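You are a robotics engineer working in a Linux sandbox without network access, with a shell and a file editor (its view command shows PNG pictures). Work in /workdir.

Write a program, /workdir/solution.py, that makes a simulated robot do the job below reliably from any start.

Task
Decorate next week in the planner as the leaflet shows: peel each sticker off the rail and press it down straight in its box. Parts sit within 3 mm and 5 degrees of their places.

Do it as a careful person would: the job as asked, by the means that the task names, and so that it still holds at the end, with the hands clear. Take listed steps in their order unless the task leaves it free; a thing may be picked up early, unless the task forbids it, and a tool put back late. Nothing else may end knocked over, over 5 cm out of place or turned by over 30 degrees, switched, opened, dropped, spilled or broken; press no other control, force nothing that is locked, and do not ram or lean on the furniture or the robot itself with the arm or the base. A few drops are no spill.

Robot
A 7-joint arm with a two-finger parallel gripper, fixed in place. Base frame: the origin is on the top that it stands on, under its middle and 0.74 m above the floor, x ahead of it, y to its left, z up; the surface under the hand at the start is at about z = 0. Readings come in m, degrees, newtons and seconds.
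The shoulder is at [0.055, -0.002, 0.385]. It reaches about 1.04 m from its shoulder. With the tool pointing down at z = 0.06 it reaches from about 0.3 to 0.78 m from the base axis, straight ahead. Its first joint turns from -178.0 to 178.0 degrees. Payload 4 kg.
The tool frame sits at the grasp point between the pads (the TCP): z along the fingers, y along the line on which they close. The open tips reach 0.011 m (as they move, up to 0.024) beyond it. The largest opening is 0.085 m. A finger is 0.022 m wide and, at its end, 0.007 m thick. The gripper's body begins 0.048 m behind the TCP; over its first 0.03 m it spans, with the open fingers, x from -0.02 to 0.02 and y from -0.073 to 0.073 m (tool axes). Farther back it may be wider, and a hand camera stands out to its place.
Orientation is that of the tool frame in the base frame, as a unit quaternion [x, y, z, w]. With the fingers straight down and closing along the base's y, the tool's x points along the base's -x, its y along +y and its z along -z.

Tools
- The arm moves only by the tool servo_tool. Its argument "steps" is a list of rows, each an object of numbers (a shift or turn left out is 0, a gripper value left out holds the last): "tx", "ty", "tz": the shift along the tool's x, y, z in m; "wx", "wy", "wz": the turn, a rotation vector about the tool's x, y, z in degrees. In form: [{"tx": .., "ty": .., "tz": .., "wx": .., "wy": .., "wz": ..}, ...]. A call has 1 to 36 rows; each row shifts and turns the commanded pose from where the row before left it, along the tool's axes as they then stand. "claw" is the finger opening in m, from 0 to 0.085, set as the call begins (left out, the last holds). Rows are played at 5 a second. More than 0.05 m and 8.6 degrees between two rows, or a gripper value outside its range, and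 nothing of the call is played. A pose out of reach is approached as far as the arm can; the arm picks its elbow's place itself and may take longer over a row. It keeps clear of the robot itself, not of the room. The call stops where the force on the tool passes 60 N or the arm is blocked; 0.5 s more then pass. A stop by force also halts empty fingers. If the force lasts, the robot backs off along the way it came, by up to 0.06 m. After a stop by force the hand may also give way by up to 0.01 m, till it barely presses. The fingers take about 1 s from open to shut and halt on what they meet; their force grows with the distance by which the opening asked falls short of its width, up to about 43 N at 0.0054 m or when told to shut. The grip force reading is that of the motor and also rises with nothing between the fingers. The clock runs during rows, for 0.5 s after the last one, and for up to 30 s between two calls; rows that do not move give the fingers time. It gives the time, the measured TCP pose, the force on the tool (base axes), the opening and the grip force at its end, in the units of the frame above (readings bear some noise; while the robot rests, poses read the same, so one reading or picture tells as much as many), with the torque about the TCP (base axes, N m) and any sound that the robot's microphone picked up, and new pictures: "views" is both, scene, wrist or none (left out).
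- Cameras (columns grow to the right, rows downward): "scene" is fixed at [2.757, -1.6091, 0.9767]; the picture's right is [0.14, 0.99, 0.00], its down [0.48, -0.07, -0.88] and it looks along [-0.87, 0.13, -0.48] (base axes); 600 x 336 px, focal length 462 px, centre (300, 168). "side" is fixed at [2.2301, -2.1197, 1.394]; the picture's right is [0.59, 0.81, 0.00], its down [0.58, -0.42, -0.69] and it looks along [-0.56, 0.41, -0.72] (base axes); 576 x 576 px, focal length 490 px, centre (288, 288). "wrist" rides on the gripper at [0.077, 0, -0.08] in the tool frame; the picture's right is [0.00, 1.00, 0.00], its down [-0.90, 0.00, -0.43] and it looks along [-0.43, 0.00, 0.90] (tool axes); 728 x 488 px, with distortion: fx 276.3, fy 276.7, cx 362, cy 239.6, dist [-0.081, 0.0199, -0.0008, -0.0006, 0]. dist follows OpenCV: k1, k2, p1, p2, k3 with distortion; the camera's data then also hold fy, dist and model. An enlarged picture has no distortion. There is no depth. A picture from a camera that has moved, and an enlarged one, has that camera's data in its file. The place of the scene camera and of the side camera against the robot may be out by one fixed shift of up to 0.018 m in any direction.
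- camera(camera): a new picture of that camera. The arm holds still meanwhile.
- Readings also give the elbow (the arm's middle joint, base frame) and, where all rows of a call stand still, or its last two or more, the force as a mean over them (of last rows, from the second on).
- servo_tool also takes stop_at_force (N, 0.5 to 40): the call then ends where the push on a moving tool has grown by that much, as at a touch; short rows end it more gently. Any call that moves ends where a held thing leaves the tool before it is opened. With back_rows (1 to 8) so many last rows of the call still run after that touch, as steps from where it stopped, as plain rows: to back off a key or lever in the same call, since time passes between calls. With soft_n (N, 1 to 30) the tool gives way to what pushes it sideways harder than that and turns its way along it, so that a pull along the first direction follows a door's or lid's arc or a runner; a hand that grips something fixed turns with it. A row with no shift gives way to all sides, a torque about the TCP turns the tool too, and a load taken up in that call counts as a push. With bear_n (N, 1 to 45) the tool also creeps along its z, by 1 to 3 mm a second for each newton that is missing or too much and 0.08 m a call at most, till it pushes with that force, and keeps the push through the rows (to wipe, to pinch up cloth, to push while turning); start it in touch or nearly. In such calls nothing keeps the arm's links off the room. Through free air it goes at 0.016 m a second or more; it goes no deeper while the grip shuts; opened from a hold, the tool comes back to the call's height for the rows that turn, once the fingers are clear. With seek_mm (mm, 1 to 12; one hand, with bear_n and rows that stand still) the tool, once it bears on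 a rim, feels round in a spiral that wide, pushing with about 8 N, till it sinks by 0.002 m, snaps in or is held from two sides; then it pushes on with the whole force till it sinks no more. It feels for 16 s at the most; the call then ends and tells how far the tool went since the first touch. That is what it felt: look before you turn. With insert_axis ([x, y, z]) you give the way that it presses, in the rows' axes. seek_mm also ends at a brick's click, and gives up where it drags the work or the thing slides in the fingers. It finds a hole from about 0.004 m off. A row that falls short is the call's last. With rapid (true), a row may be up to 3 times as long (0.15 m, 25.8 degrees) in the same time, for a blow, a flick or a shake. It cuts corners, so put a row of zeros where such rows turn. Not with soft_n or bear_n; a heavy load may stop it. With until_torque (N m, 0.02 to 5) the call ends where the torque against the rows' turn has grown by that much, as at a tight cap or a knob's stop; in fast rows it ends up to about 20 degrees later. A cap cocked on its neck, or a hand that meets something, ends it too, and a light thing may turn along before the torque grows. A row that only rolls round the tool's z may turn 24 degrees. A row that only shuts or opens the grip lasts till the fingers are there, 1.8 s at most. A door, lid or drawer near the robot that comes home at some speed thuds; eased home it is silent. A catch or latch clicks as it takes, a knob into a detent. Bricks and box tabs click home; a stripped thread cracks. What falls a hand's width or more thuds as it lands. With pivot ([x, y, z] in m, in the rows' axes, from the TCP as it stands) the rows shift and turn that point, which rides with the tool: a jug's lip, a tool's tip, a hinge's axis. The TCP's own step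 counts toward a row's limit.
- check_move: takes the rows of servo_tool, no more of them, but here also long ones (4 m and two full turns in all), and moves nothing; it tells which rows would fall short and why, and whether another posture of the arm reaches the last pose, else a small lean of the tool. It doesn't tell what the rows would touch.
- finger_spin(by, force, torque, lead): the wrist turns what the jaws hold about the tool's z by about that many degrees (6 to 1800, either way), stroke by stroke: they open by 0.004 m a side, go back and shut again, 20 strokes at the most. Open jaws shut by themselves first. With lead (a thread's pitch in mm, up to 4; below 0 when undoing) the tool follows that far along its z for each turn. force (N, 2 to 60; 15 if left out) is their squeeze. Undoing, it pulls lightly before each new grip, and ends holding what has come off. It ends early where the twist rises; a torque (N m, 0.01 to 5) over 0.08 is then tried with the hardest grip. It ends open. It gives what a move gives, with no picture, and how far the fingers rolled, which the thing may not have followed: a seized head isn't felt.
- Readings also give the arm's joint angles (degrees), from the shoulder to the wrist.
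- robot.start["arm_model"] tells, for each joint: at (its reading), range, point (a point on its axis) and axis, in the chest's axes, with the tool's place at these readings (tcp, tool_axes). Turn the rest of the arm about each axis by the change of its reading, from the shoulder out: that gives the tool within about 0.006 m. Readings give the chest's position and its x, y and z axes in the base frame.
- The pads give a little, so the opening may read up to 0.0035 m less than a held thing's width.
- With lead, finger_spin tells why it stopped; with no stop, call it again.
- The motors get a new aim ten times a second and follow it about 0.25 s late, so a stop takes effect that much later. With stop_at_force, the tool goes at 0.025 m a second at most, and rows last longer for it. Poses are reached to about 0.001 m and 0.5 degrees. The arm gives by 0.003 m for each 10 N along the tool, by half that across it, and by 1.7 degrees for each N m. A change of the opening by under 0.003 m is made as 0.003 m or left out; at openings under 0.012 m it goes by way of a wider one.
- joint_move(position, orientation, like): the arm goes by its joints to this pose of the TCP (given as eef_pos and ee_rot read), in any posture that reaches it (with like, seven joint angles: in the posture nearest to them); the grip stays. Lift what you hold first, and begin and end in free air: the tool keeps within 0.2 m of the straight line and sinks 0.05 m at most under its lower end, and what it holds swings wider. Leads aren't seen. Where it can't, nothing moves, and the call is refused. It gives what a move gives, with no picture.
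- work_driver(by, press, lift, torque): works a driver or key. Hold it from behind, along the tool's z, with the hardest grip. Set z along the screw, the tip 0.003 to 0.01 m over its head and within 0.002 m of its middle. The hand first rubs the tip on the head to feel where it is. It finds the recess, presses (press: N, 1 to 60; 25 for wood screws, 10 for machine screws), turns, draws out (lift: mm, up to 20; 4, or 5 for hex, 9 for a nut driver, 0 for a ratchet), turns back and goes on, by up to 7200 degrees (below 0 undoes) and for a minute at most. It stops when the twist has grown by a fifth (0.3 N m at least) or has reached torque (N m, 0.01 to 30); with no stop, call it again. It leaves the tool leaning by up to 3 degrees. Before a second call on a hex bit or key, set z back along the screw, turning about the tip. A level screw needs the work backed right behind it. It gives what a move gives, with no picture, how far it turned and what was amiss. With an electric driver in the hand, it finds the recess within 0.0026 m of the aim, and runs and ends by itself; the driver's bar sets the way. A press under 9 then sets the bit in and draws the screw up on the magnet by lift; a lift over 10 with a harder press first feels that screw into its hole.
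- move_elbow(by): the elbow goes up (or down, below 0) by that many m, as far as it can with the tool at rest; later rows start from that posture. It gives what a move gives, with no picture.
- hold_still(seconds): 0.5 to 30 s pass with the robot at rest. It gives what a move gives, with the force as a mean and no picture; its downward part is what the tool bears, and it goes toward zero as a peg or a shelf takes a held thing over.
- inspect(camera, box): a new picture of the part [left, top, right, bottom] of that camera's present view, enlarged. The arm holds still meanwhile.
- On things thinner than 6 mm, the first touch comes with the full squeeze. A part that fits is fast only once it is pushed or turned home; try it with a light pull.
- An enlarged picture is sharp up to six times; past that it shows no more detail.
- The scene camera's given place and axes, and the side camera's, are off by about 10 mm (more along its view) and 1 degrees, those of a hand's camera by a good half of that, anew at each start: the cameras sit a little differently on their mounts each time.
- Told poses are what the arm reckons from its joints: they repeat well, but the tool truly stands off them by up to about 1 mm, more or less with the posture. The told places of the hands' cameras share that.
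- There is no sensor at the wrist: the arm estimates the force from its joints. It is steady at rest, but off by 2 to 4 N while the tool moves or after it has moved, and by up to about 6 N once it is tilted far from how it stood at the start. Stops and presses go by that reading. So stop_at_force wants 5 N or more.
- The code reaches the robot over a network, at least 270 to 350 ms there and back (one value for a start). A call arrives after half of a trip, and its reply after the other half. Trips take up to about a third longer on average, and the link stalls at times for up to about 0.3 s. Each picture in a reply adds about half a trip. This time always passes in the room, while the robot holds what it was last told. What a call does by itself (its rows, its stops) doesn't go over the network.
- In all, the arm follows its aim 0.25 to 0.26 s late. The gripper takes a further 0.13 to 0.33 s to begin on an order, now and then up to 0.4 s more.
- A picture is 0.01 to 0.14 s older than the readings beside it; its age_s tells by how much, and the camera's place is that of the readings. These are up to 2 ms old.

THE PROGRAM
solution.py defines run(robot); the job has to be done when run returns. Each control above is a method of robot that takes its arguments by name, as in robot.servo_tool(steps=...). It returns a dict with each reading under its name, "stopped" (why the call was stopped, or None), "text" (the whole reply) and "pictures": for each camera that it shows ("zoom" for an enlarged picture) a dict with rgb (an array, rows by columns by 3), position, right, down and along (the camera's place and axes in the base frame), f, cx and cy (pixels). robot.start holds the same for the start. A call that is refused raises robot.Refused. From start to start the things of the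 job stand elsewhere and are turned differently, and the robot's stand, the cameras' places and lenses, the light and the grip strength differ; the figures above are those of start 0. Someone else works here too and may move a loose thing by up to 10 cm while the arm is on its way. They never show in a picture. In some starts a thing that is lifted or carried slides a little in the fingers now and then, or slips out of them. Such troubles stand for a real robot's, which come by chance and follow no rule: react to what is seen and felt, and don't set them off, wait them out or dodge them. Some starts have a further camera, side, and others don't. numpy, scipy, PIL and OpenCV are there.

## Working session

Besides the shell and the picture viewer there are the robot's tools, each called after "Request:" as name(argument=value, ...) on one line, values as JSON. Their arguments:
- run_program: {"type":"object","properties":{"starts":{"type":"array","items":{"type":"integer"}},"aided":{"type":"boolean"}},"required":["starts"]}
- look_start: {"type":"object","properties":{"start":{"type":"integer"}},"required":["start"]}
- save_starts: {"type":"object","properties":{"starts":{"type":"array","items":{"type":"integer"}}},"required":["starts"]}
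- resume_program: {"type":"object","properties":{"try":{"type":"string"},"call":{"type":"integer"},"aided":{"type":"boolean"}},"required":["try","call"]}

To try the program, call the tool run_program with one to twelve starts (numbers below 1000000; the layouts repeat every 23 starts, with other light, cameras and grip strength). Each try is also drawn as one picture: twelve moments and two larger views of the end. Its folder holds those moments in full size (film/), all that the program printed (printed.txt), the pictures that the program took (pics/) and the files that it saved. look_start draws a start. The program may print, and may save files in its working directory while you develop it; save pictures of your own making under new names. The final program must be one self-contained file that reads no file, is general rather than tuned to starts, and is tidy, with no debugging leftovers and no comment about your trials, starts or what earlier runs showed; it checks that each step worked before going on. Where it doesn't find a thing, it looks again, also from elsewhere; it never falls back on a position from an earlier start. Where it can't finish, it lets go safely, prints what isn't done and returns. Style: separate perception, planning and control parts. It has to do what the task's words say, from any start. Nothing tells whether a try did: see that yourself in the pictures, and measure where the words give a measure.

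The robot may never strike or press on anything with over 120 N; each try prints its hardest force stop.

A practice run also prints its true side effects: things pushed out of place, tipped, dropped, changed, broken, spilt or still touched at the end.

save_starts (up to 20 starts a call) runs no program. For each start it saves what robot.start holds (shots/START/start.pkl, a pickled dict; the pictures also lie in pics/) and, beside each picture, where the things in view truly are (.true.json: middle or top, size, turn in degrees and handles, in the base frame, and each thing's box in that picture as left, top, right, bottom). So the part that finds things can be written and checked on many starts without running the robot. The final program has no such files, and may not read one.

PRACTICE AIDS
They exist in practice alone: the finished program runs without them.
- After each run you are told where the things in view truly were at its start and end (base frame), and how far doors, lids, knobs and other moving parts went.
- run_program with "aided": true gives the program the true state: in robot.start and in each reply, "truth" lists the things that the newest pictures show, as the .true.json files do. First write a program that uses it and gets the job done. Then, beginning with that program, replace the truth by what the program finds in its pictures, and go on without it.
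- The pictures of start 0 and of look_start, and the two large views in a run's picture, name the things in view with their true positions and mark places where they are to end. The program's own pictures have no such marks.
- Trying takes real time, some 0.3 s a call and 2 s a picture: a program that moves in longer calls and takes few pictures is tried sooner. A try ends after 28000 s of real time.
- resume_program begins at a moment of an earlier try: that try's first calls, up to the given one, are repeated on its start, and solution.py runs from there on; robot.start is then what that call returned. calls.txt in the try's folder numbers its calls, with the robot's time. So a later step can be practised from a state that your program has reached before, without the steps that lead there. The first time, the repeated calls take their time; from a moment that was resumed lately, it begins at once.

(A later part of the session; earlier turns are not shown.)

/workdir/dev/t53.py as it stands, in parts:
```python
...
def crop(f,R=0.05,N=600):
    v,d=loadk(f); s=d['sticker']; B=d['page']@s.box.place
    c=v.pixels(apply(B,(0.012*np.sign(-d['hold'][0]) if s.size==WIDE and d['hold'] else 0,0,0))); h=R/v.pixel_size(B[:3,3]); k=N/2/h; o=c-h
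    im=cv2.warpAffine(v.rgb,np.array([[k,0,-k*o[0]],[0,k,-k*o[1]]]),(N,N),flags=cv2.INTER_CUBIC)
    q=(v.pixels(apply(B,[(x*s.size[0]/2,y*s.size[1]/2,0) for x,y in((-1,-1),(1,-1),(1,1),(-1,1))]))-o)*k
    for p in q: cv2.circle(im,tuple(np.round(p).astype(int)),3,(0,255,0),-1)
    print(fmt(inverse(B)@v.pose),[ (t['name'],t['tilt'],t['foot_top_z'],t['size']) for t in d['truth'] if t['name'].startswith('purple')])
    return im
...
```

View /workdir/runs/053_start6924/film.png

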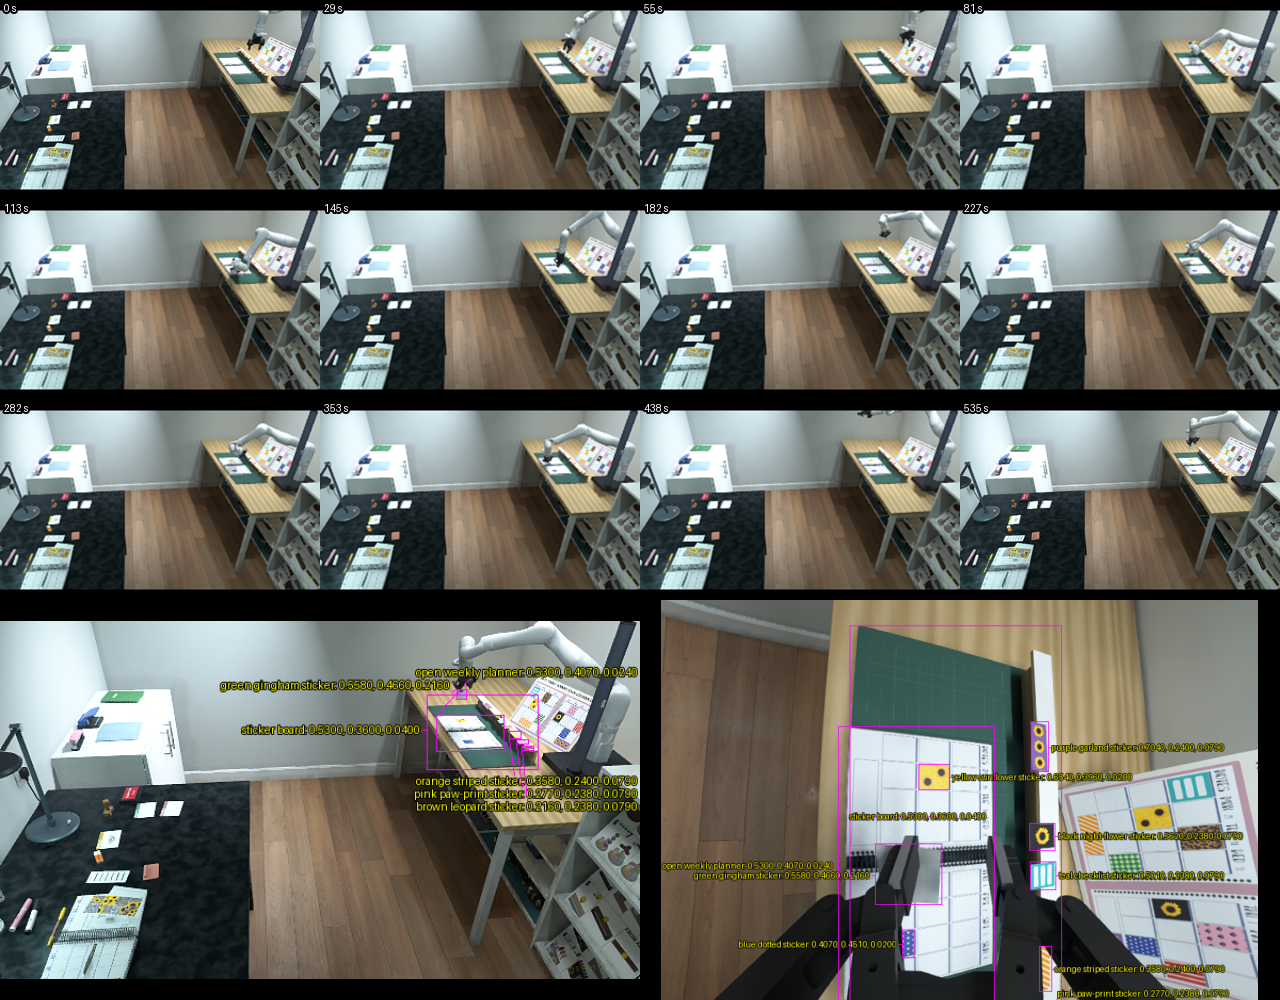

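View /workdir/runs/053_start6999/film.png

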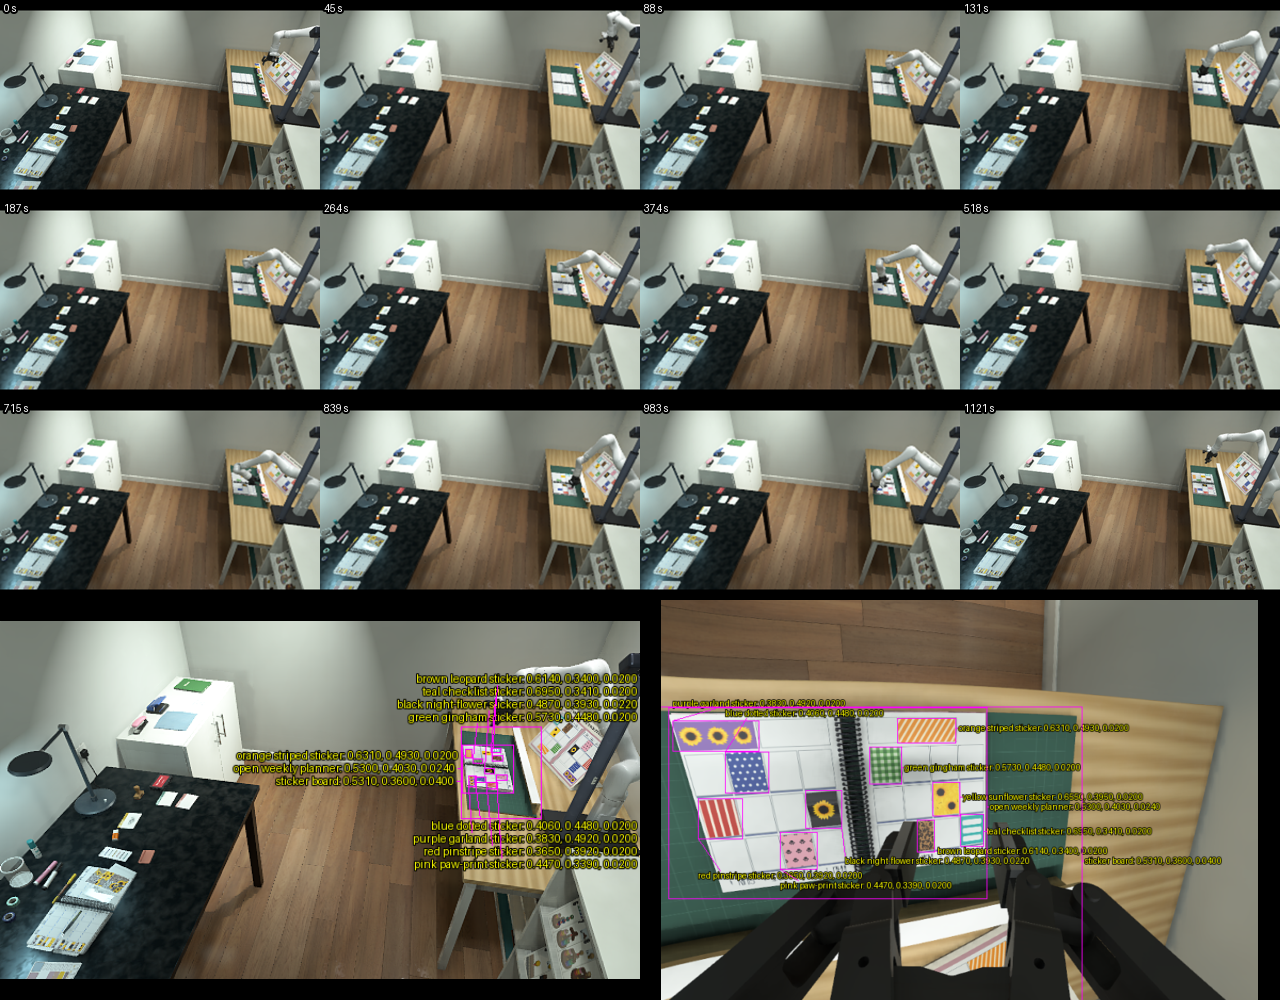

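```bash
cd /workdir; sed -n 150,250p runs/053_start6924/calls.txt | cut -c1-200; python3 - <<'E'
from PIL import Image, ImageDraw
import glob,os
fs=[f for f in sorted(glob.glob('runs/053_start6924/pics/*.png')) if 153<=int(os.path.basename(f)[:3])<=215]
print([os.path.basename(f) for f in fs])
W,H=485,325
im=Image.new('RGB',(W*4,H*((len(fs)+3)//4)))
for i,f in enumerate(fs):
    p=Image.open(f).convert('RGB').resize((W,H)); ImageDraw.Draw(p).text((3,3),os.path.basename(f),fill=(255,0,0)); im.paste(p,(W*(i%4),H*(i//4)))
im.save('tmp/m6924.png')
E
```

```text
150 319.3 s camera
151 321.8 s servo_tool
152 322.2 s camera
153 324.9 s servo_tool
154 327.0 s servo_tool
155 330.0 s servo_tool
156 330.4 s camera
157 333.9 s servo_tool
158 334.3 s camera
159 338.3 s servo_tool
160 338.8 s camera
161 342.3 s servo_tool
162 342.8 s camera
163 345.3 s servo_tool
164 346.6 s servo_tool
165 348.1 s servo_tool
166 348.5 s camera
167 351.2 s servo_tool
168 353.4 s servo_tool
169 356.4 s servo_tool
170 356.9 s camera
171 360.4 s servo_tool
172 360.7 s camera
173 363.3 s servo_tool
174 364.7 s servo_tool
175 366.0 s servo_tool
176 368.1 s servo_tool
177 368.5 s camera
178 371.9 s servo_tool
179 373.4 s servo_tool
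180 379.8 s servo_tool
181 381.3 s servo_tool
182 383.1 s servo_tool
183 388.0 s joint_move
184 392.8 s joint_move
185 393.3 s camera
186 397.9 s joint_move
187 398.4 s camera
188 402.5 s joint_move
189 405.2 s joint_move
190 407.4 s joint_move
191 410.6 s joint_move
192 411.7 s servo_tool
193 412.1 s camera
194 414.4 s servo_tool
195 417.6 s servo_tool
196 418.1 s camera
197 420.3 s servo_tool
198 421.9 s servo_tool
199 428.1 s servo_tool
200 429.6 s servo_tool
201 431.0 s servo_tool
202 434.9 s joint_move
203 437.7 s joint_move
204 440.0 s joint_move
205 443.9 s joint_move
206 444.3 s camera
207 448.9 s joint_move
208 449.3 s camera
209 453.4 s joint_move
210 456.0 s joint_move
211 458.2 s joint_move
212 461.4 s joint_move
213 462.4 s servo_tool
214 462.9 s camera
215 465.4 s servo_tool
216 468.7 s servo_tool
217 469.1 s camera
218 471.2 s servo_tool
219 472.8 s servo_tool
220 478.9 s servo_tool
221 480.4 s servo_tool
222 481.9 s servo_tool
223 486.1 s joint_move
224 489.0 s joint_move
225 492.1 s joint_move
226 495.7 s joint_move
227 496.1 s camera
228 500.6 s joint_move
229 501.0 s camera
230 505.1 s joint_move
231 507.9 s joint_move
232 510.2 s joint_move
233 513.5 s joint_move
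234 514.7 s servo_tool
235 515.2 s camera
236 518.3 s servo_tool
237 521.7 s servo_tool
238 522.1 s camera
239 529.2 s servo_tool
240 530.8 s servo_tool
241 532.8 s servo_tool
242 534.7 s servo_tool
['153_wrist.png', '154_zoom.png', '157_wrist.png', '159_wrist.png', '165_wrist.png', '168_wrist.png', '172_wrist.png', '174_wrist.png', '178_wrist.png', '181_wrist.png', '184_wrist.png', '186_wrist.png', '190_wrist.png', '193_wrist.png', '195_wrist.png', '197_wrist.png', '201_wrist.png', '206_wrist.png', '208_wrist.png', '213_wrist.png']
```

View /workdir/tmp/m6924.png

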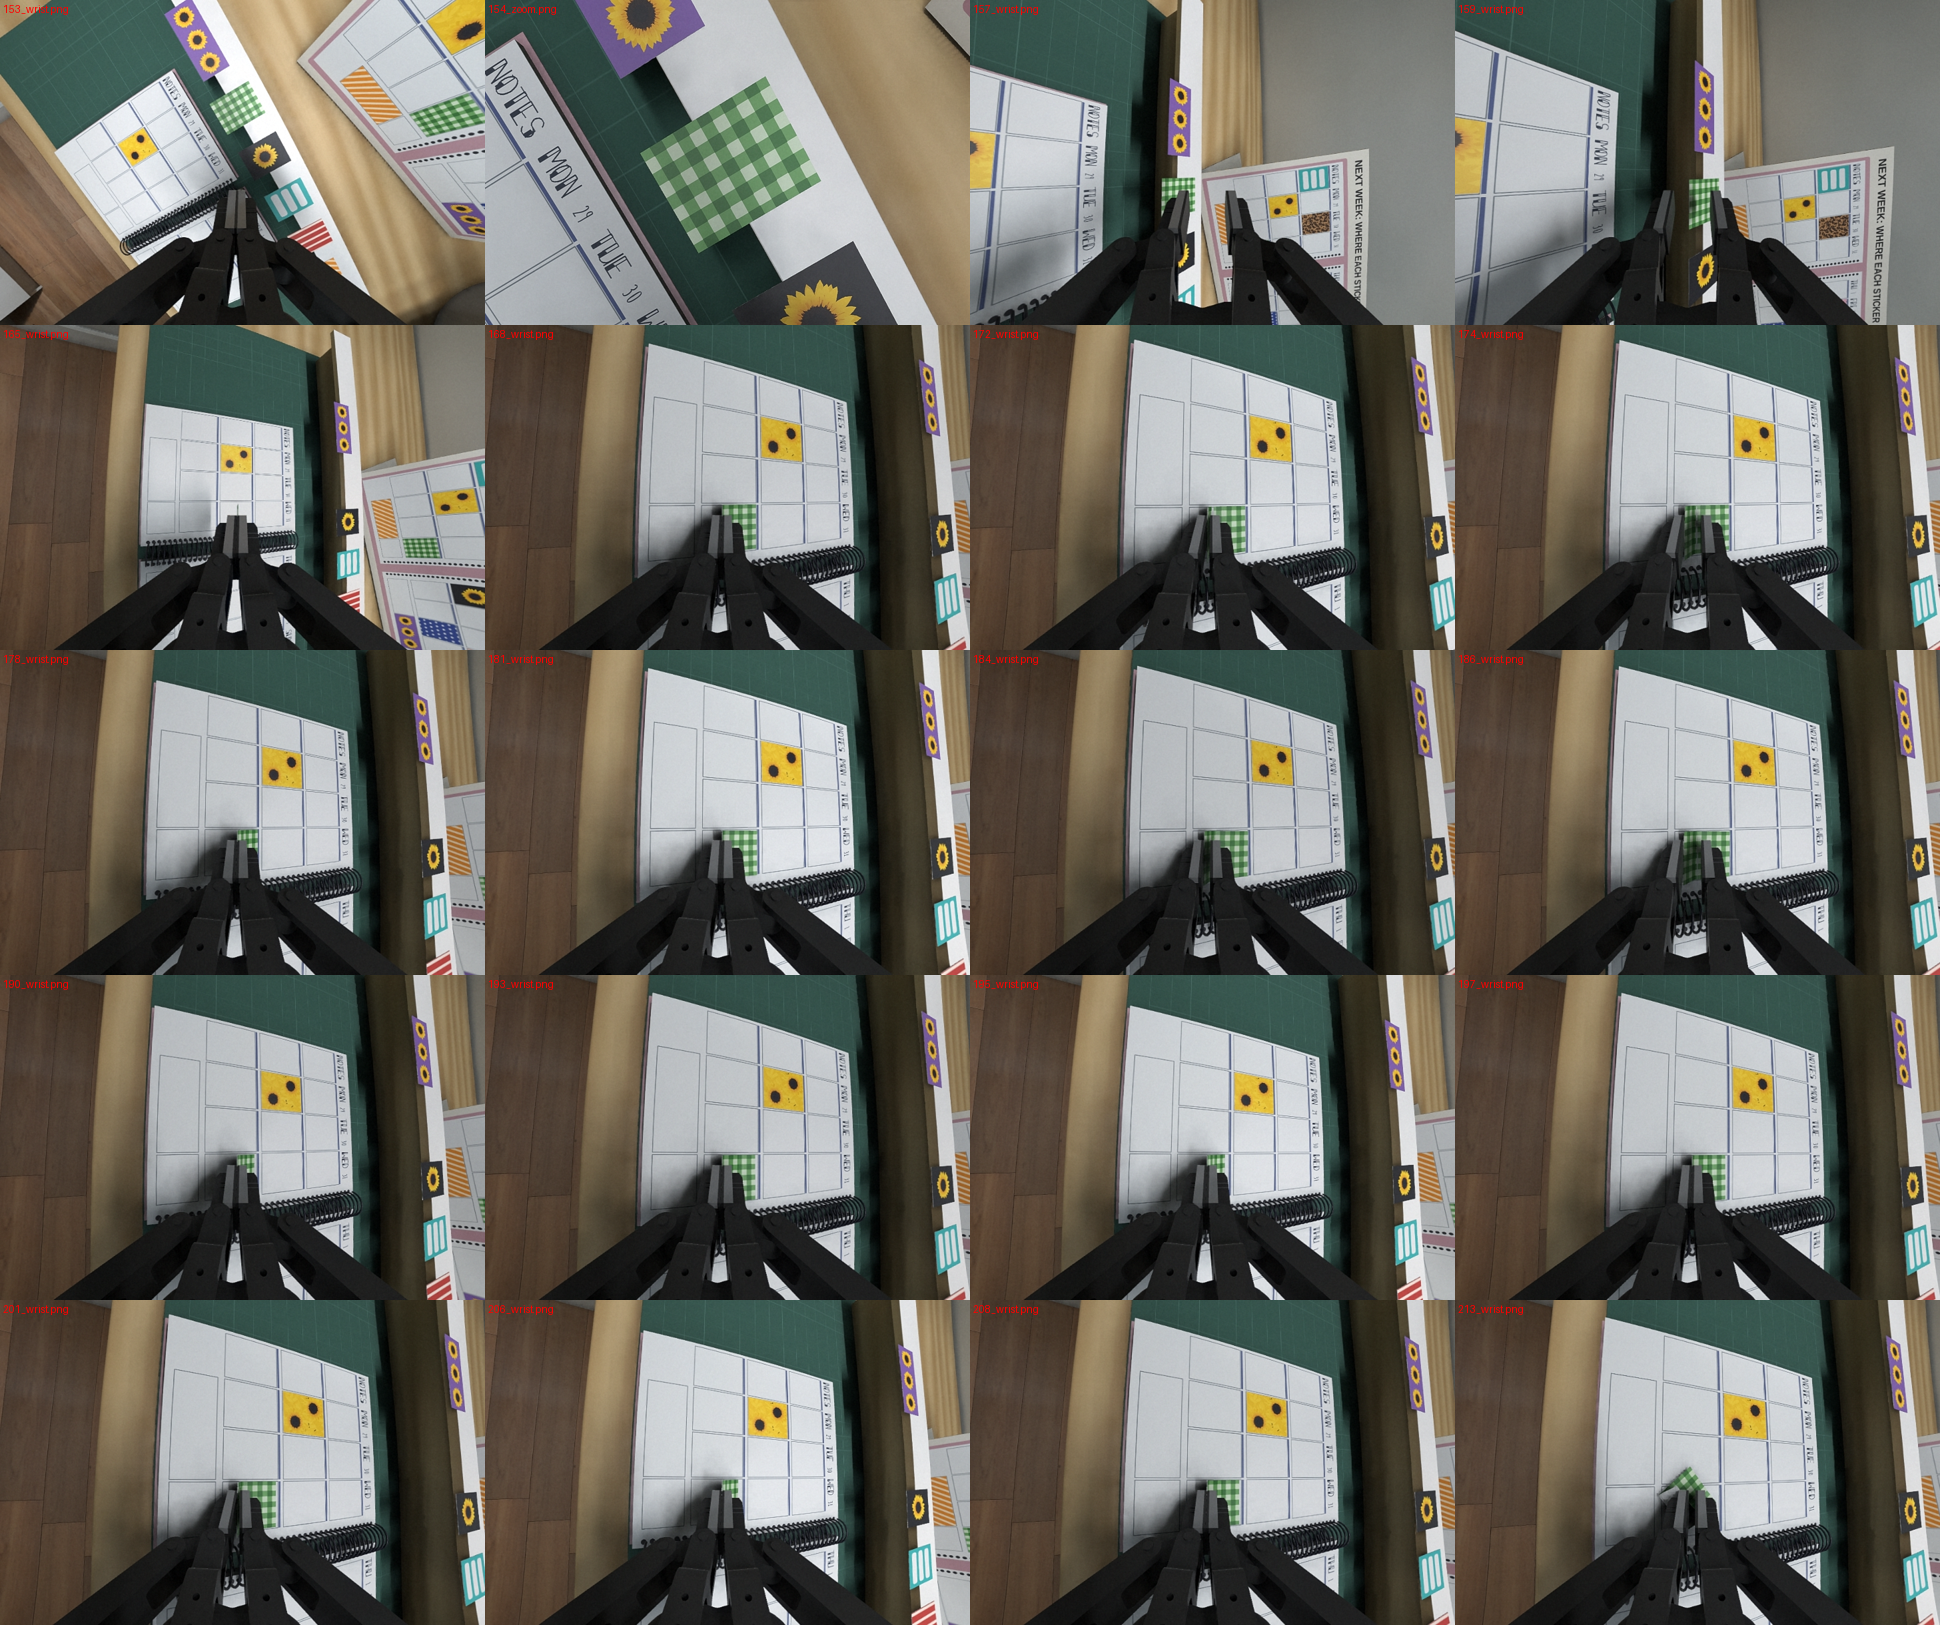

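```bash
cd /workdir; cat > tmp/truth053.py <<'E'
import numpy as np
cols=dict(zip("NOTES MON TUE WED THU FRI SAT SUN".split(),[-0.1645,-0.124,-0.0835,-0.043,0.043,0.0835,0.124,0.1645]))
rows={1:0.0643,2:0.0103,3:-0.0437}
box={'blue':(cols['SAT'],rows[3]),'yellow':(cols['MON'],rows[2]),'purple':((cols['SAT']+cols['SUN'])/2,-0.0899),'green':(cols['WED'],rows[3]),'black':(cols['THU'],rows[2]),'teal':(cols['NOTES'],rows[1]),'red':(cols['SUN'],rows[2]),'orange':((cols['MON']+cols['TUE'])/2,-0.0899),'pink':(cols['FRI'],rows[1]),'brown':(cols['TUE'],rows[1])}
names=list(box)
D={
6900:([(.644,-.448,0),(.396,-.394,0),(.663,-.492,-1),(.477,-.449,1),(.562,-.394,1),(.355,-.341,0),(.684,-.394,0),(.415,-.494,0),(.604,-.34,1),(.437,-.34,2)],(.52,-.404,0)),
6950:([(.808,.176,45),(.594,.038,45),(.856,.158,44),(.691,.056,45),(.712,.155,45),(.529,.047,45),(.798,.241,46),(.678,-.019,45),(.704,.222,45),(.585,.104,46)],(.689,.118,45)),
6975:([(.544,-.449,-1),(.296,-.392,0),(.563,-.493,1),(.377,-.448,0),(.463,-.394,0),(.255,-.342,0),(.585,-.395,0),(.314,-.493,-1),(.503,-.341,0),(.337,-.341,0)],(.42,-.404,0)),
6999:([(.406,.448,181),(.655,.395,181),(.383,.492,180),(.573,.448,180),(.487,.393,181),(.695,.341,180),(.365,.392,180),(.631,.493,180),(.447,.339,180),(.614,.34,180)],(.53,.403,180)),
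7024:([(.407,.45,180),(.656,.397,180),(.384,.493,181),(.574,.45,180),(.489,.396,180),(.697,.343,181),(.367,.395,180),(.634,.496,181),(.448,.341,180),(.616,.342,180)],(.531,.405,180)),
7049:([(.595,-.45,0),(.347,-.396,0),(.613,-.495,0),(.427,-.45,0),(.514,-.396,0),(.306,-.342,0),(.635,-.396,0),(.365,-.495,0),(.555,-.342,0),(.387,-.342,0)],(.471,-.405,0)),
7076:([(.404,.451,180),(.653,.4,180),(.382,.495,181),(.572,.453,181),(.487,.397,180),(.694,.347,180),(.365,.395,180),(.629,.499,180),(.446,.343,181),(.613,.345,181)],(.529,.407,181)),
7100:([(.647,0,2),(.398,.046,2),(.67,-.044,2),(.479,-.005,2),(.565,.052,2),(.356,.098,4),(.686,.055,2),(.42,-.052,2),(.603,.108,2),(.437,.101,2)],(.522,.041,2)),
7125:([(.455,.456,45),(.242,.321,45),(.503,.44,44),(.337,.339,45),(.361,.438,44),(.175,.332,45),(.448,.524,45),(.324,.264,47),(.352,.505,45),(.233,.388,46)],(.336,.401,45)),
7150:([(.645,-.401,0),(.396,-.345,0),(.664,-.447,0),(.477,-.4,0),(.563,-.347,-1),(.356,-.29,-1),(.686,-.347,-1),(.415,-.445,0),(.605,-.293,0),(.438,-.292,0)],(.521,-.355,0)),
7175:([(.605,.03,136),(.744,-.181,136),(.621,.078,135),(.724,-.085,135),(.625,-.064,136),(.737,-.247,136),(.538,.019,136),(.799,-.094,135),(.559,-.076,136),(.678,-.191,136)],(.663,-.088,136)),
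}
for s,(st,(px,py,pa)) in D.items():
    P=np.array([p[:2] for p in st])-(px,py); B=np.array([box[n] for n in names])
    def err(a):
        c,sn=np.cos(np.radians(a)),np.sin(np.radians(a)); return (P@np.array([[c,-sn],[sn,c]])-B)*1000
    a=min(np.arange(pa-.5,pa+.501,.02),key=lambda a:(err(a)**2).sum())   # the told turn is rounded to a degree
    e=np.linalg.norm(err(a),axis=1); e0=np.linalg.norm(err(pa),axis=1)
    print(s,'yaw %.2f'%a,' '.join('%s %.1f'%(n[:3],v) for n,v in zip(names,e)),'| max %.1f (raw yaw %.1f) ang %d'%(e.max(),e0.max(),max(abs(p[2]-pa) for p in st)))
E
python3 tmp/truth053.py
python3 - <<'E'
from PIL import Image, ImageDraw
import glob,os
fs=sorted(glob.glob('runs/053_start6999/pics/*.png'))
print([os.path.basename(f)[:-4] for f in fs if 'zoom' in f]); print([os.path.basename(f)[:3] for f in fs])
E
```

```text
6900 yaw 0.08 blu 0.5 yel 0.1 pur 2.2 gre 1.2 bla 1.0 tea 1.1 red 0.7 ora 1.4 pin 0.7 bro 0.6 | max 2.2 (raw yaw 2.3) ang 2
6950 yaw 45.06 blu 1.2 yel 0.5 pur 2.0 gre 1.6 bla 0.7 tea 1.7 red 0.7 ora 1.4 pin 1.6 bro 0.6 | max 2.0 (raw yaw 2.1) ang 1
6975 yaw -0.16 blu 1.0 yel 1.4 pur 1.6 gre 0.4 bla 0.2 tea 2.8 red 1.0 ora 2.1 pin 1.3 bro 1.6 | max 2.8 (raw yaw 2.4) ang 1
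6999 yaw 180.50 blu 2.4 yel 1.5 pur 2.0 gre 1.0 bla 0.7 tea 0.9 red 0.9 ora 2.1 pin 1.0 bro 0.6 | max 2.4 (raw yaw 2.9) ang 1
7024 yaw 180.50 blu 2.4 yel 1.5 pur 2.1 gre 1.0 bla 1.9 tea 1.3 red 1.8 ora 0.2 pin 1.0 bro 1.1 | max 2.4 (raw yaw 3.3) ang 1
7049 yaw -0.14 blu 1.0 yel 1.6 pur 2.0 gre 1.7 bla 1.2 tea 1.8 red 1.0 ora 2.1 pin 1.1 bro 1.6 | max 2.1 (raw yaw 2.3) ang 0
7076 yaw 180.98 blu 2.4 yel 1.2 pur 1.4 gre 1.7 bla 1.3 tea 1.6 red 1.2 ora 2.2 pin 1.8 bro 1.0 | max 2.4 (raw yaw 2.5) ang 1
7100 yaw 1.88 blu 1.4 yel 1.3 pur 0.9 gre 1.7 bla 0.8 tea 1.9 red 1.7 ora 1.3 pin 0.3 bro 1.6 | max 1.9 (raw yaw 2.0) ang 2
7125 yaw 44.50 blu 0.7 yel 1.7 pur 2.3 gre 1.2 bla 1.6 tea 1.5 red 1.9 ora 1.0 pin 1.6 bro 1.7 | max 2.3 (raw yaw 3.0) ang 2
7150 yaw -0.50 blu 1.3 yel 1.8 pur 1.0 gre 1.8 bla 2.2 tea 1.3 red 1.0 ora 1.8 pin 1.6 bro 2.0 | max 2.2 (raw yaw 2.5) ang 1
7175 yaw 136.04 blu 1.0 yel 1.2 pur 1.3 gre 1.4 bla 1.6 tea 1.5 red 0.6 ora 1.7 pin 0.8 bro 1.3 | max 1.7 (raw yaw 1.8) ang 1
['036_zoom', '097_zoom', '149_zoom', '198_zoom', '253_zoom', '390_zoom', '430_zoom', '470_zoom', '510_zoom', '552_zoom']
['000', '000', '000', '004', '006', '009', '012', '014', '017', '021', '023', '026', '029', '031', '035', '036', '044', '047', '053', '057', '060', '062', '066', '068', '071', '081', '094', '096', '097', '105', '107', '113', '116', '120', '122', '124', '133', '145', '148', '149', '152', '154', '160', '163', '166', '168', '171', '173', '175', '183', '195', '197', '198', '201', '203', '209', '212', '214', '217', '219', '221', '223', '225', '229', '231', '233', '238', '249', '252', '253', '258', '260', '266', '269', '272', '274', '283', '285', '293', '296', '298', '300', '303', '305', '307', '319', '321', '329', '332', '334', '336', '338', '340', '343', '345', '348', '350',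 '354', '356', '358', '361', '365', '367', '369', '376', '387', '389', '390', '393', '396', '401', '404', '407', '409', '411', '416', '427', '429', '430', '433', '435', '441', '444', '447', '449', '451', '456', '467', '469', '470', '473', '475', '481', '484', '487', '489', '491', '496', '507', '509', '510', '514', '516', '521', '524', '527', '529', '532', '539', '549', '551', '552', '557', '559', '564', '567', '570', '572', '574', '580', '591']
```

```bash
cd /workdir; python3 - <<'E'
from PIL import Image, ImageDraw
import glob,os
ids=['209','212','214','217','219','221','223','225','229','231','233','238','249','427','467','591']
W,H=480,400
im=Image.new('RGB',(W*4,H*4))
for i,n in enumerate(ids):
    p=Image.open(f'runs/053_start6999/pics/{n}_wrist.png').convert('RGB')
    if int(n)<400: p=p.crop((270,190,462,350)).resize((W,H),Image.LANCZOS)
    else: p=p.resize((W,322))
    ImageDraw.Draw(p).text((3,3),n,fill=(255,0,0)); im.paste(p,(W*(i%4),H*(i//4)))
im.save('tmp/m6999.png')
E
```

```text
(no output)
```

View /workdir/tmp/m6999.png

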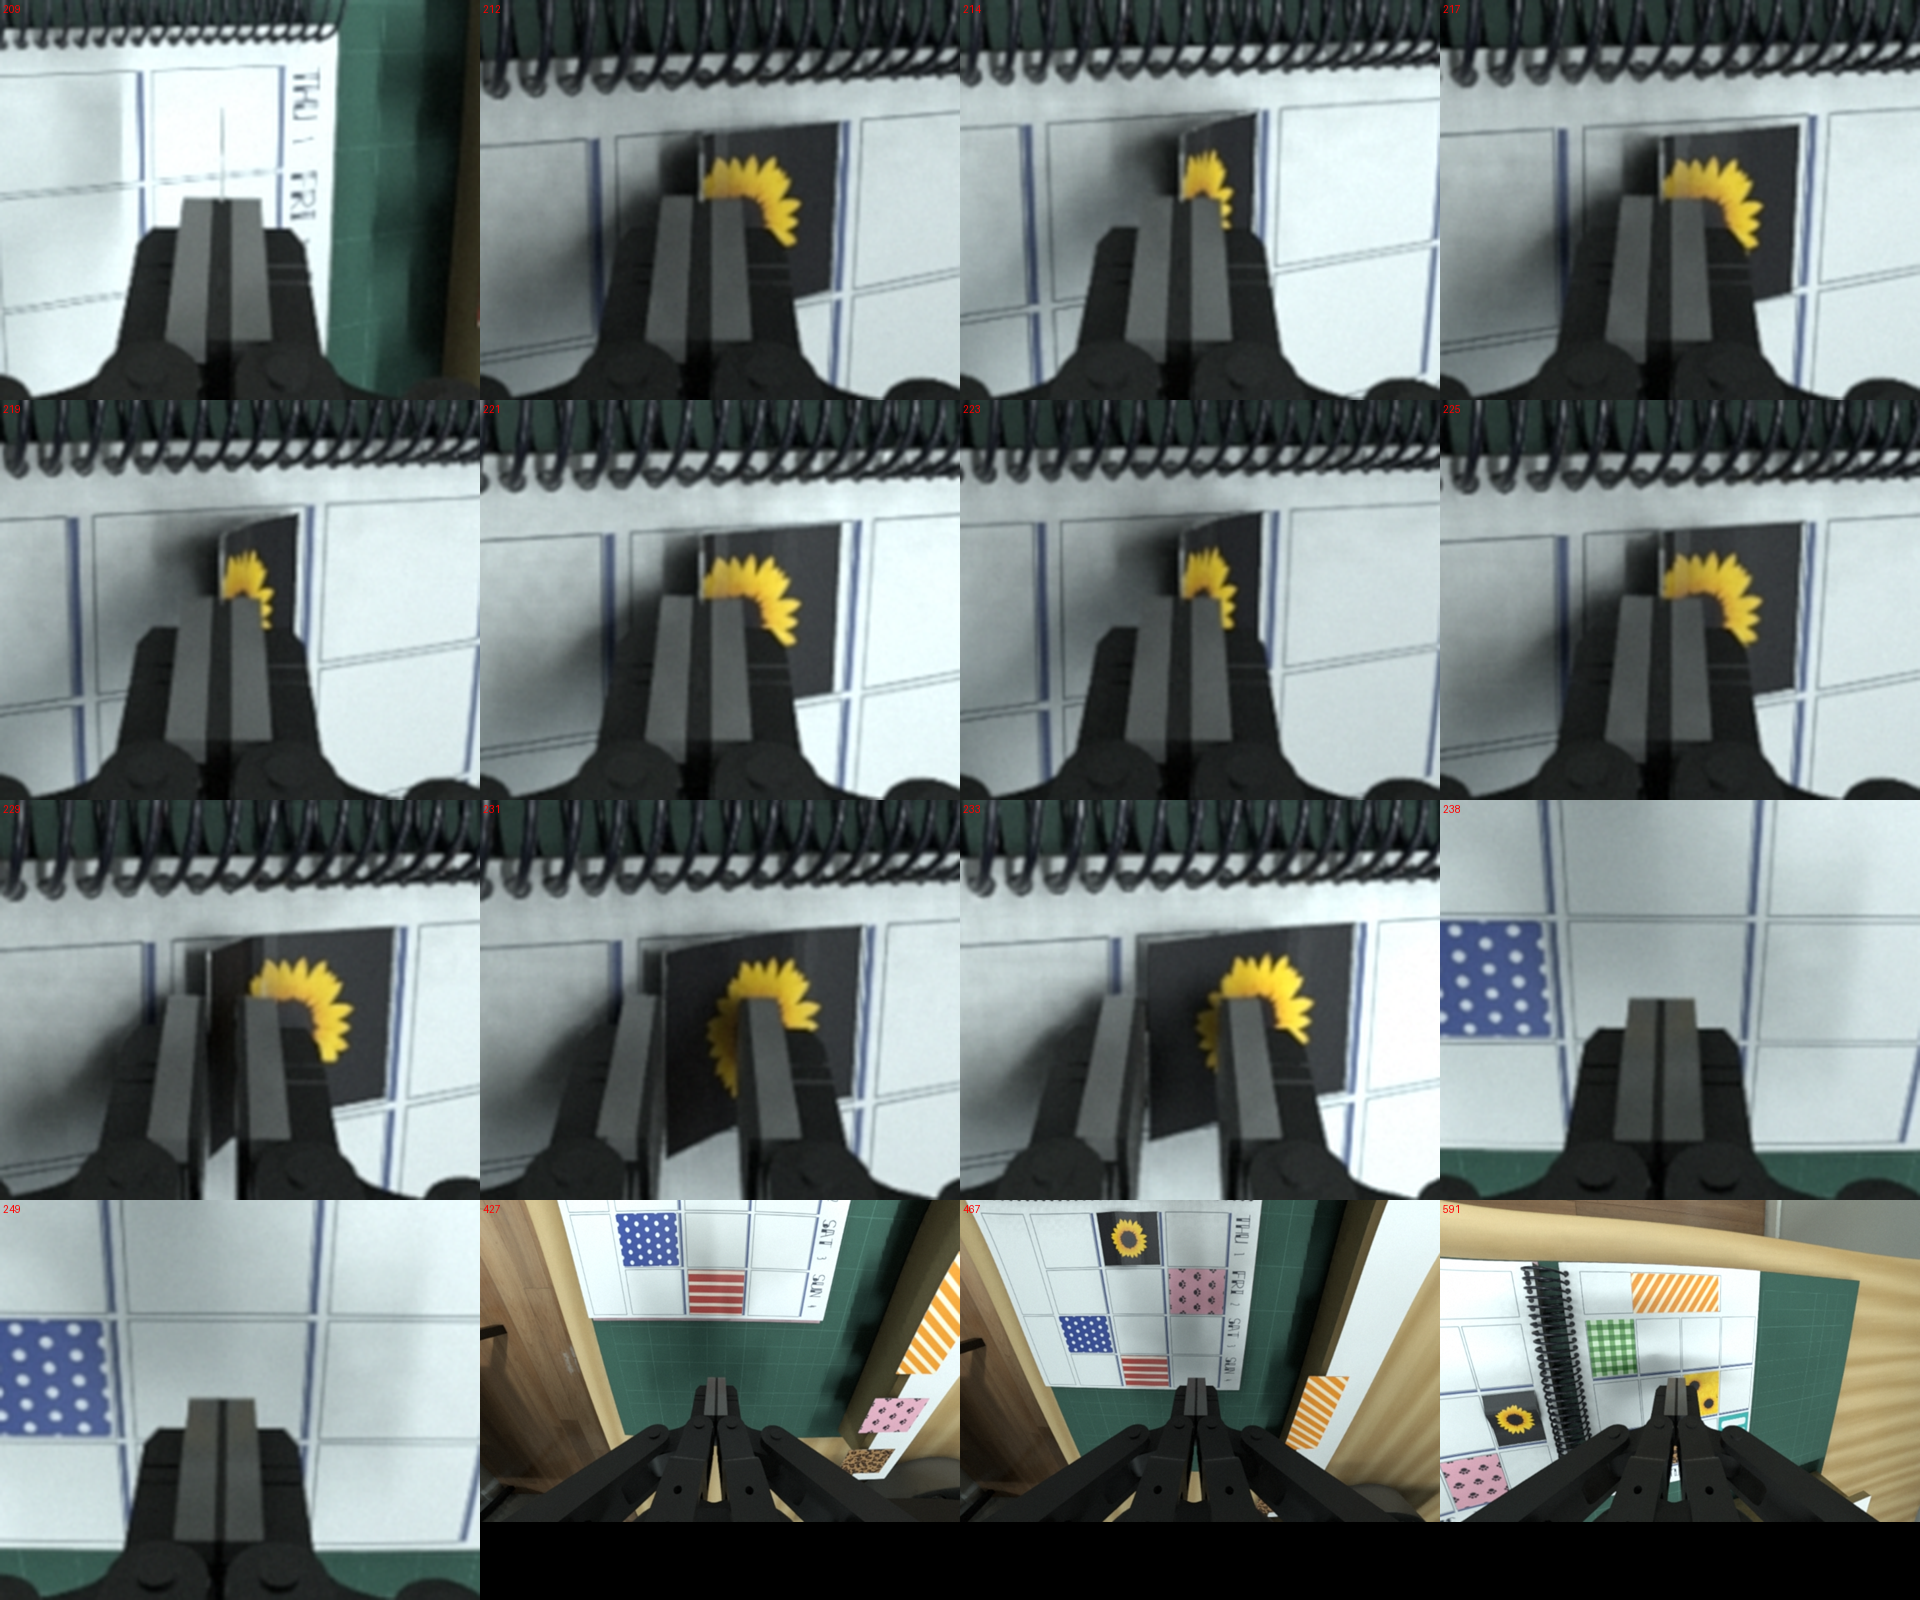

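```bash
cd /workdir; cat src/b_things.py | head -80; sed -n 1,125p src/g_plan.py; python3 - <<'E'
from PIL import Image, ImageDraw
im=Image.new('RGB',(1600,1200))
for i,(n,b) in enumerate([('467',(190,0,330,110)),('591',(40,270,180,380)),('238',None),('249',None)]):
    p=Image.open(f'runs/053_start6999/pics/{n}_wrist.png').convert('RGB')
    if b is None: b=(270,40,460,190)
    p=p.crop(b).resize((800,600),Image.LANCZOS); ImageDraw.Draw(p).text((3,3),n,fill=(255,0,0)); im.paste(p,(800*(i%2),600*(i//2)))
im.save('tmp/z6999.png')
E
```

```text
# ======================================================================================================
# What is known of the things
# ======================================================================================================

# The planner's frame lies on the open pages, at the middle of the spiral, with y toward the headings.
PAGE_HEIGHT = 0.020
PAGES_HALF = (0.187, 0.113)
SPIRAL_HALF_WIDTH, SPIRAL_RISE = 0.016, 0.018
MAT_HALF_LENGTH = 0.36
COLUMNS = (-0.1645, -0.1240, -0.0835, -0.0430, 0.0430, 0.0835, 0.1240, 0.1645)
HEADINGS = ("NOTES", "MON", "TUE", "WED", "THU", "FRI", "SAT", "SUN")
ROWS = (0.0643, 0.0103, -0.0437)
STRIP_ROW = -0.0899
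TALL, WIDE, SMALL = (0.038, 0.048), (0.078, 0.032), (0.038, 0.032)

# The rail's frame lies on its top, at the middle of its front edge. The planner lies loose before it.
RAIL_FROM_PLANNER = shift(0.0, 0.160, 0.059)
RAIL_HALF_LENGTH, RAIL_DEPTH = 0.345, 0.04

# The leaflet's frame lies on its face, at the middle of the pictured planner.
LEAFLET_LEAN, LEAFLET_MIDDLE_HEIGHT, LEAFLET_SCALE = 60.0, 0.128, 1.037
LEAFLET_BEHIND_RAIL = 0.22

# The fingers' shut ends lie this far beyond the TCP.
TIP_REACH = 0.024
PAD_HALF_WIDTH = 0.011


@dataclass(frozen=True)
class Box:
    name: str
    x: float
    y: float
    size: tuple

    @property
    def place(self):
        return shift(self.x, self.y)

    @property
    def outline(self):
        """Half the width and height of the printed outline."""
        return self.size[0] / 2 + (0.00065 if self.size == WIDE else 0.0004), self.size[1] / 2 + 0.0003

    def covers(self, points, margin=0.0):
        return inside(points - (self.x, self.y, 0), np.add(self.size, 2 * margin))


@dataclass(eq=False)
class Sticker:
    size: tuple
    place: np.ndarray  # where it sits, in the rail's frame
    look: np.ndarray  # its face, with white paper as the measure of brightness
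    box: Box = None


BOXES = [Box(f"{heading} row {row + 1}", x, y, TALL)
         for heading, x in zip(HEADINGS, COLUMNS) for row, y in enumerate(ROWS)]
BOXES += [Box(f"{HEADINGS[i]}-{HEADINGS[i + 1]} strip", (COLUMNS[i] + COLUMNS[i + 1]) / 2, STRIP_ROW, WIDE) for i in (1, 4, 6)]
BOXES += [Box("WED strip", COLUMNS[3], STRIP_ROW, SMALL)]


def gripper_blocks(opening):
    """The gripper as convex blocks, each given by its corners in the tool frame."""
    g = opening / 2
    sections = [  # per block: (z, half size in x, inner y, outer y) at its two ends
        [(TIP_REACH, 0.011, g, g + 0.0068), (-0.014, 0.011, g, g + 0.0068)],
        [(0.020, 0.0075, g, g + 0.0125), (-0.022, 0.0135, g, g + 0.016)],
        [(-0.012, 0.0195, g, g + 0.012), (-0.070, 0.0195, 0.0, g / 3 + 0.022)],
        [(-0.018, 0.0135, g + 0.010, g + 0.031), (-0.066, 0.0135, 0.02, g / 2 + 0.064)],
        [(-0.066, 0.0135, 0.0, g / 3 + 0.064), (-0.077, 0.0135, 0.0, g / 3 + 0.063)],
        [(-0.077, 0.0195, 0.0, 0.058), (-0.095, 0.0195, 0.0, 0.04)],
    ]
    return [np.array([(sx * half, side * y, z) for z, half, inner, outer in ends for sx in (-1, 1) for y in (inner, outer)])
            for ends in sections for side in (-1, 1)]


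# The wrist camera's place in the tool frame, and a direction from it in which nothing hides the view.
CAMERA_IN_TOOL = np.array([0.077, 0.0, -0.08])
CLEAR_SIGHT = np.array([-0.14, 0.0, 0.99])


def sighting(rotation, point, distance):
    """The tool pose of this orientation from which the camera sees a point at that distance."""
    return frame(rotation, np.asarray(point) - rotation @ (CAMERA_IN_TOOL + CLEAR_SIGHT * distance))


def plan_view(room, posture, point, distance, direction, across=None):
    """A posture near the given one from which the camera sees a point, as near as can be to a wished
    direction of sight and with the picture's long side along a wished axis; or None."""
    options = []
    for tilt, swing, roll in itertools.product((0, 15, 30, 45, 60), range(0, 360, 30), range(0, 360, 20)):
        if tilt == 0 and swing:
            continue
        rotation = (turn("z", swing) @ turn("y", 180 - tilt) @ turn("z", roll))[:3, :3]
        pose = sighting(rotation, point, distance)
        if room.model.reach_strain(pose) < 1:
            off_sight = np.degrees(np.arccos(np.clip(rotation @ CLEAR_SIGHT @ direction, -1, 1)))
            off_axis = 0 if across is None else np.degrees(np.arccos(min(abs(rotation[:, 1] @ across), 1)))
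            options.append(((off_sight + 0.7 * off_axis) / 40, pose))
    best = (np.inf, None)
    for cost, pose in sorted(options, key=lambda option: option[0]):
        if cost > best[0]:
            break
        for candidate in room.model.postures(pose):
            strain = room.model.strain(candidate)
            total = cost + strain + np.abs(candidate - posture).max() / 400
            if strain < 1 and total < best[0] and room.gap(candidate) > 0.03:
                best = (total, candidate)
    return best[1]


def middle_slope(tilt, far):
    """The slope of a springy strip's middle piece between a held piece and a far piece that rests on its edge."""
    middle = far
    for _ in range(8):
        a, b = np.cos(np.radians([middle, far]))
        middle = (tilt * b + far * (a + b)) / (a + 2 * b)
    return middle


class Hold:
    """A way to pinch a sticker by one end and to roll it off the rail and onto the page.

    The sticker is taken as a strip that runs along y from the held end and bends in three stiff pieces.
    heading: the strip's turn against the sticker; skew: the fingers' turn against the strip, in its plane;
    side: on which side of the fingers the camera is.
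    """

    LOOSE, PARTED = 0.005, 0.013  # openings of the fingers: to see whether the sticker stays, and to let it go
    HOVER = 8.0  # a slope of the far piece at which its glue does not yet touch
    AJAR = (3, 11)  # slopes at which the glue may catch a lifted middle piece, so that it cannot be pressed flat
    CREEP = 0.0005  # how far the sticker slides out of the fingers each time that it is lifted and seated again
    SHORT = 0.0008  # how far short of its place it is seated: if it springs as it is let go, it springs forward
    SCOOP = 38.0  # the steepest finger up which its edge slides as the fingers shut; a steeper one would flick it away

    def __init__(self, size, heading, skew, side):
        self.strip, self.skew = turn("z", heading), skew
        self.width, self.length = size if size == TALL else size[::-1]
        self.piece = self.length / 3
        self.bend = -self.piece / 2
        along = np.array([np.sin(np.radians(skew)), np.cos(np.radians(skew)), 0])
        across = side * np.array([along[1], -along[0], 0])
        pad = (np.linspace(-1, 1, 45)[:, None, None] * PAD_HALF_WIDTH * across
               - np.linspace(0, 0.035, 71)[:, None] * along).reshape(-1, 3)
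        y = self.bend - 0.006 - pad[:, 1].max()
        if size == TALL:  # the pinched patch is centred on the end piece
            x = -pad[pad[:, 1] + y > -self.length / 2, 0].mean()
        else:  # it lies on the part of the end piece that stands out over the rail's edge
            front = -np.sign(heading)
            x = front * (0.005 - (front * pad[:, 0]).min())
            y = min(y, self.bend - 0.010 - pad[np.abs(pad[:, 0] + x) < self.width / 2, 1].max())
        self.grip = frame(np.column_stack([across, np.cross(along, across), along]), (x, y, 0) - TIP_REACH * along)

    def opening(self, tilt):
        """The opening with which fingers at this tilt pass over and under the flat end piece."""
        return 2 * (self.piece * np.sin(np.radians(min(tilt, self.SCOOP))) + 0.004 * (tilt <= self.SCOOP))

    def pose(self, place, tilt, along=0.0, up=0.0):
        """The tool pose with the held piece tilted about the first bend, and that bend shifted from its flat place."""
        return place @ self.strip @ shift(0, self.bend + along, up) @ turn("x", -tilt) @ shift(0, -self.bend) @ self.grip

    def bent(self, place, tilt, middle, far, height=0.0):
        """The tool pose with the pieces at these slopes and the far edge that high over its place."""
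        slopes = np.radians([middle, far])
        return self.pose(place, tilt, self.piece * (2 - np.cos(slopes).sum()), self.piece * np.sin(slopes).sum() + height)

    def slope_to(self, height):
        return np.degrees(np.arcsin(height / self.piece))

    def hanging(self, place, tilt, height):
        return self.bent(place, tilt, tilt, tilt, height)

    def rolling(self, place, tilt):
        """Tool poses from the first touch of the far edge till the far piece hovers."""
        return [self.bent(place, tilt, middle_slope(tilt, far), far) for far in np.linspace(tilt, self.HOVER, 7)]

    def seating(self, place, tilt):
        """Tool poses from there till the far piece lies flat and the first bend is just over the page."""
        return ([self.bent(place, tilt, middle_slope(tilt, far), far) for far in (self.HOVER, self.HOVER / 2)]
                + [self.bent(place, tilt, middle, 0) for middle in np.linspace(middle_slope(tilt, 0), self.slope_to(0.002), 3)])

    def around(self, place, tilt):
        """The tool pose with the open fingers around the flat end piece. Steep fingers come in low, to lift it as they rise."""
        lower = self.piece * np.sin(np.radians(tilt - self.SCOOP)) + 0.002 if tilt > self.SCOOP else 0.0
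        return self.pose(place, tilt, -lower / 6, -lower)

    def before(self, place, tilt):
        """The tool pose in front of the rail from which the open fingers slide around the sticker's end."""
        return shift(*(place[:3, :3] @ (0, -0.013 if self.length == TALL[1] else -0.02, 0))) @ self.around(place, tilt)

    def leaving(self, place, tilt, height=0.0):
        """Tool poses for parted fingers at this height: back till the sticker's end is eased, off that end, and up."""
        return [self.pose(place, tilt, -back * self.piece, height + rise) for back, rise in ((0.3, 0.0005), (1.25, 0.005), (1.25, 0.06))]

    def slack(self, tilt):
        """How far the sticker slides out of fingers that shut on it at this tilt and carry it to the page."""
        tilted, skewed = np.abs(np.sin(np.radians([min(tilt, self.SCOOP), self.skew])))
        return self.outward(0.0085 * tilted ** 4 + 0.0018 * skewed + 0.13 * (self.piece - TALL[1] / 3))
```

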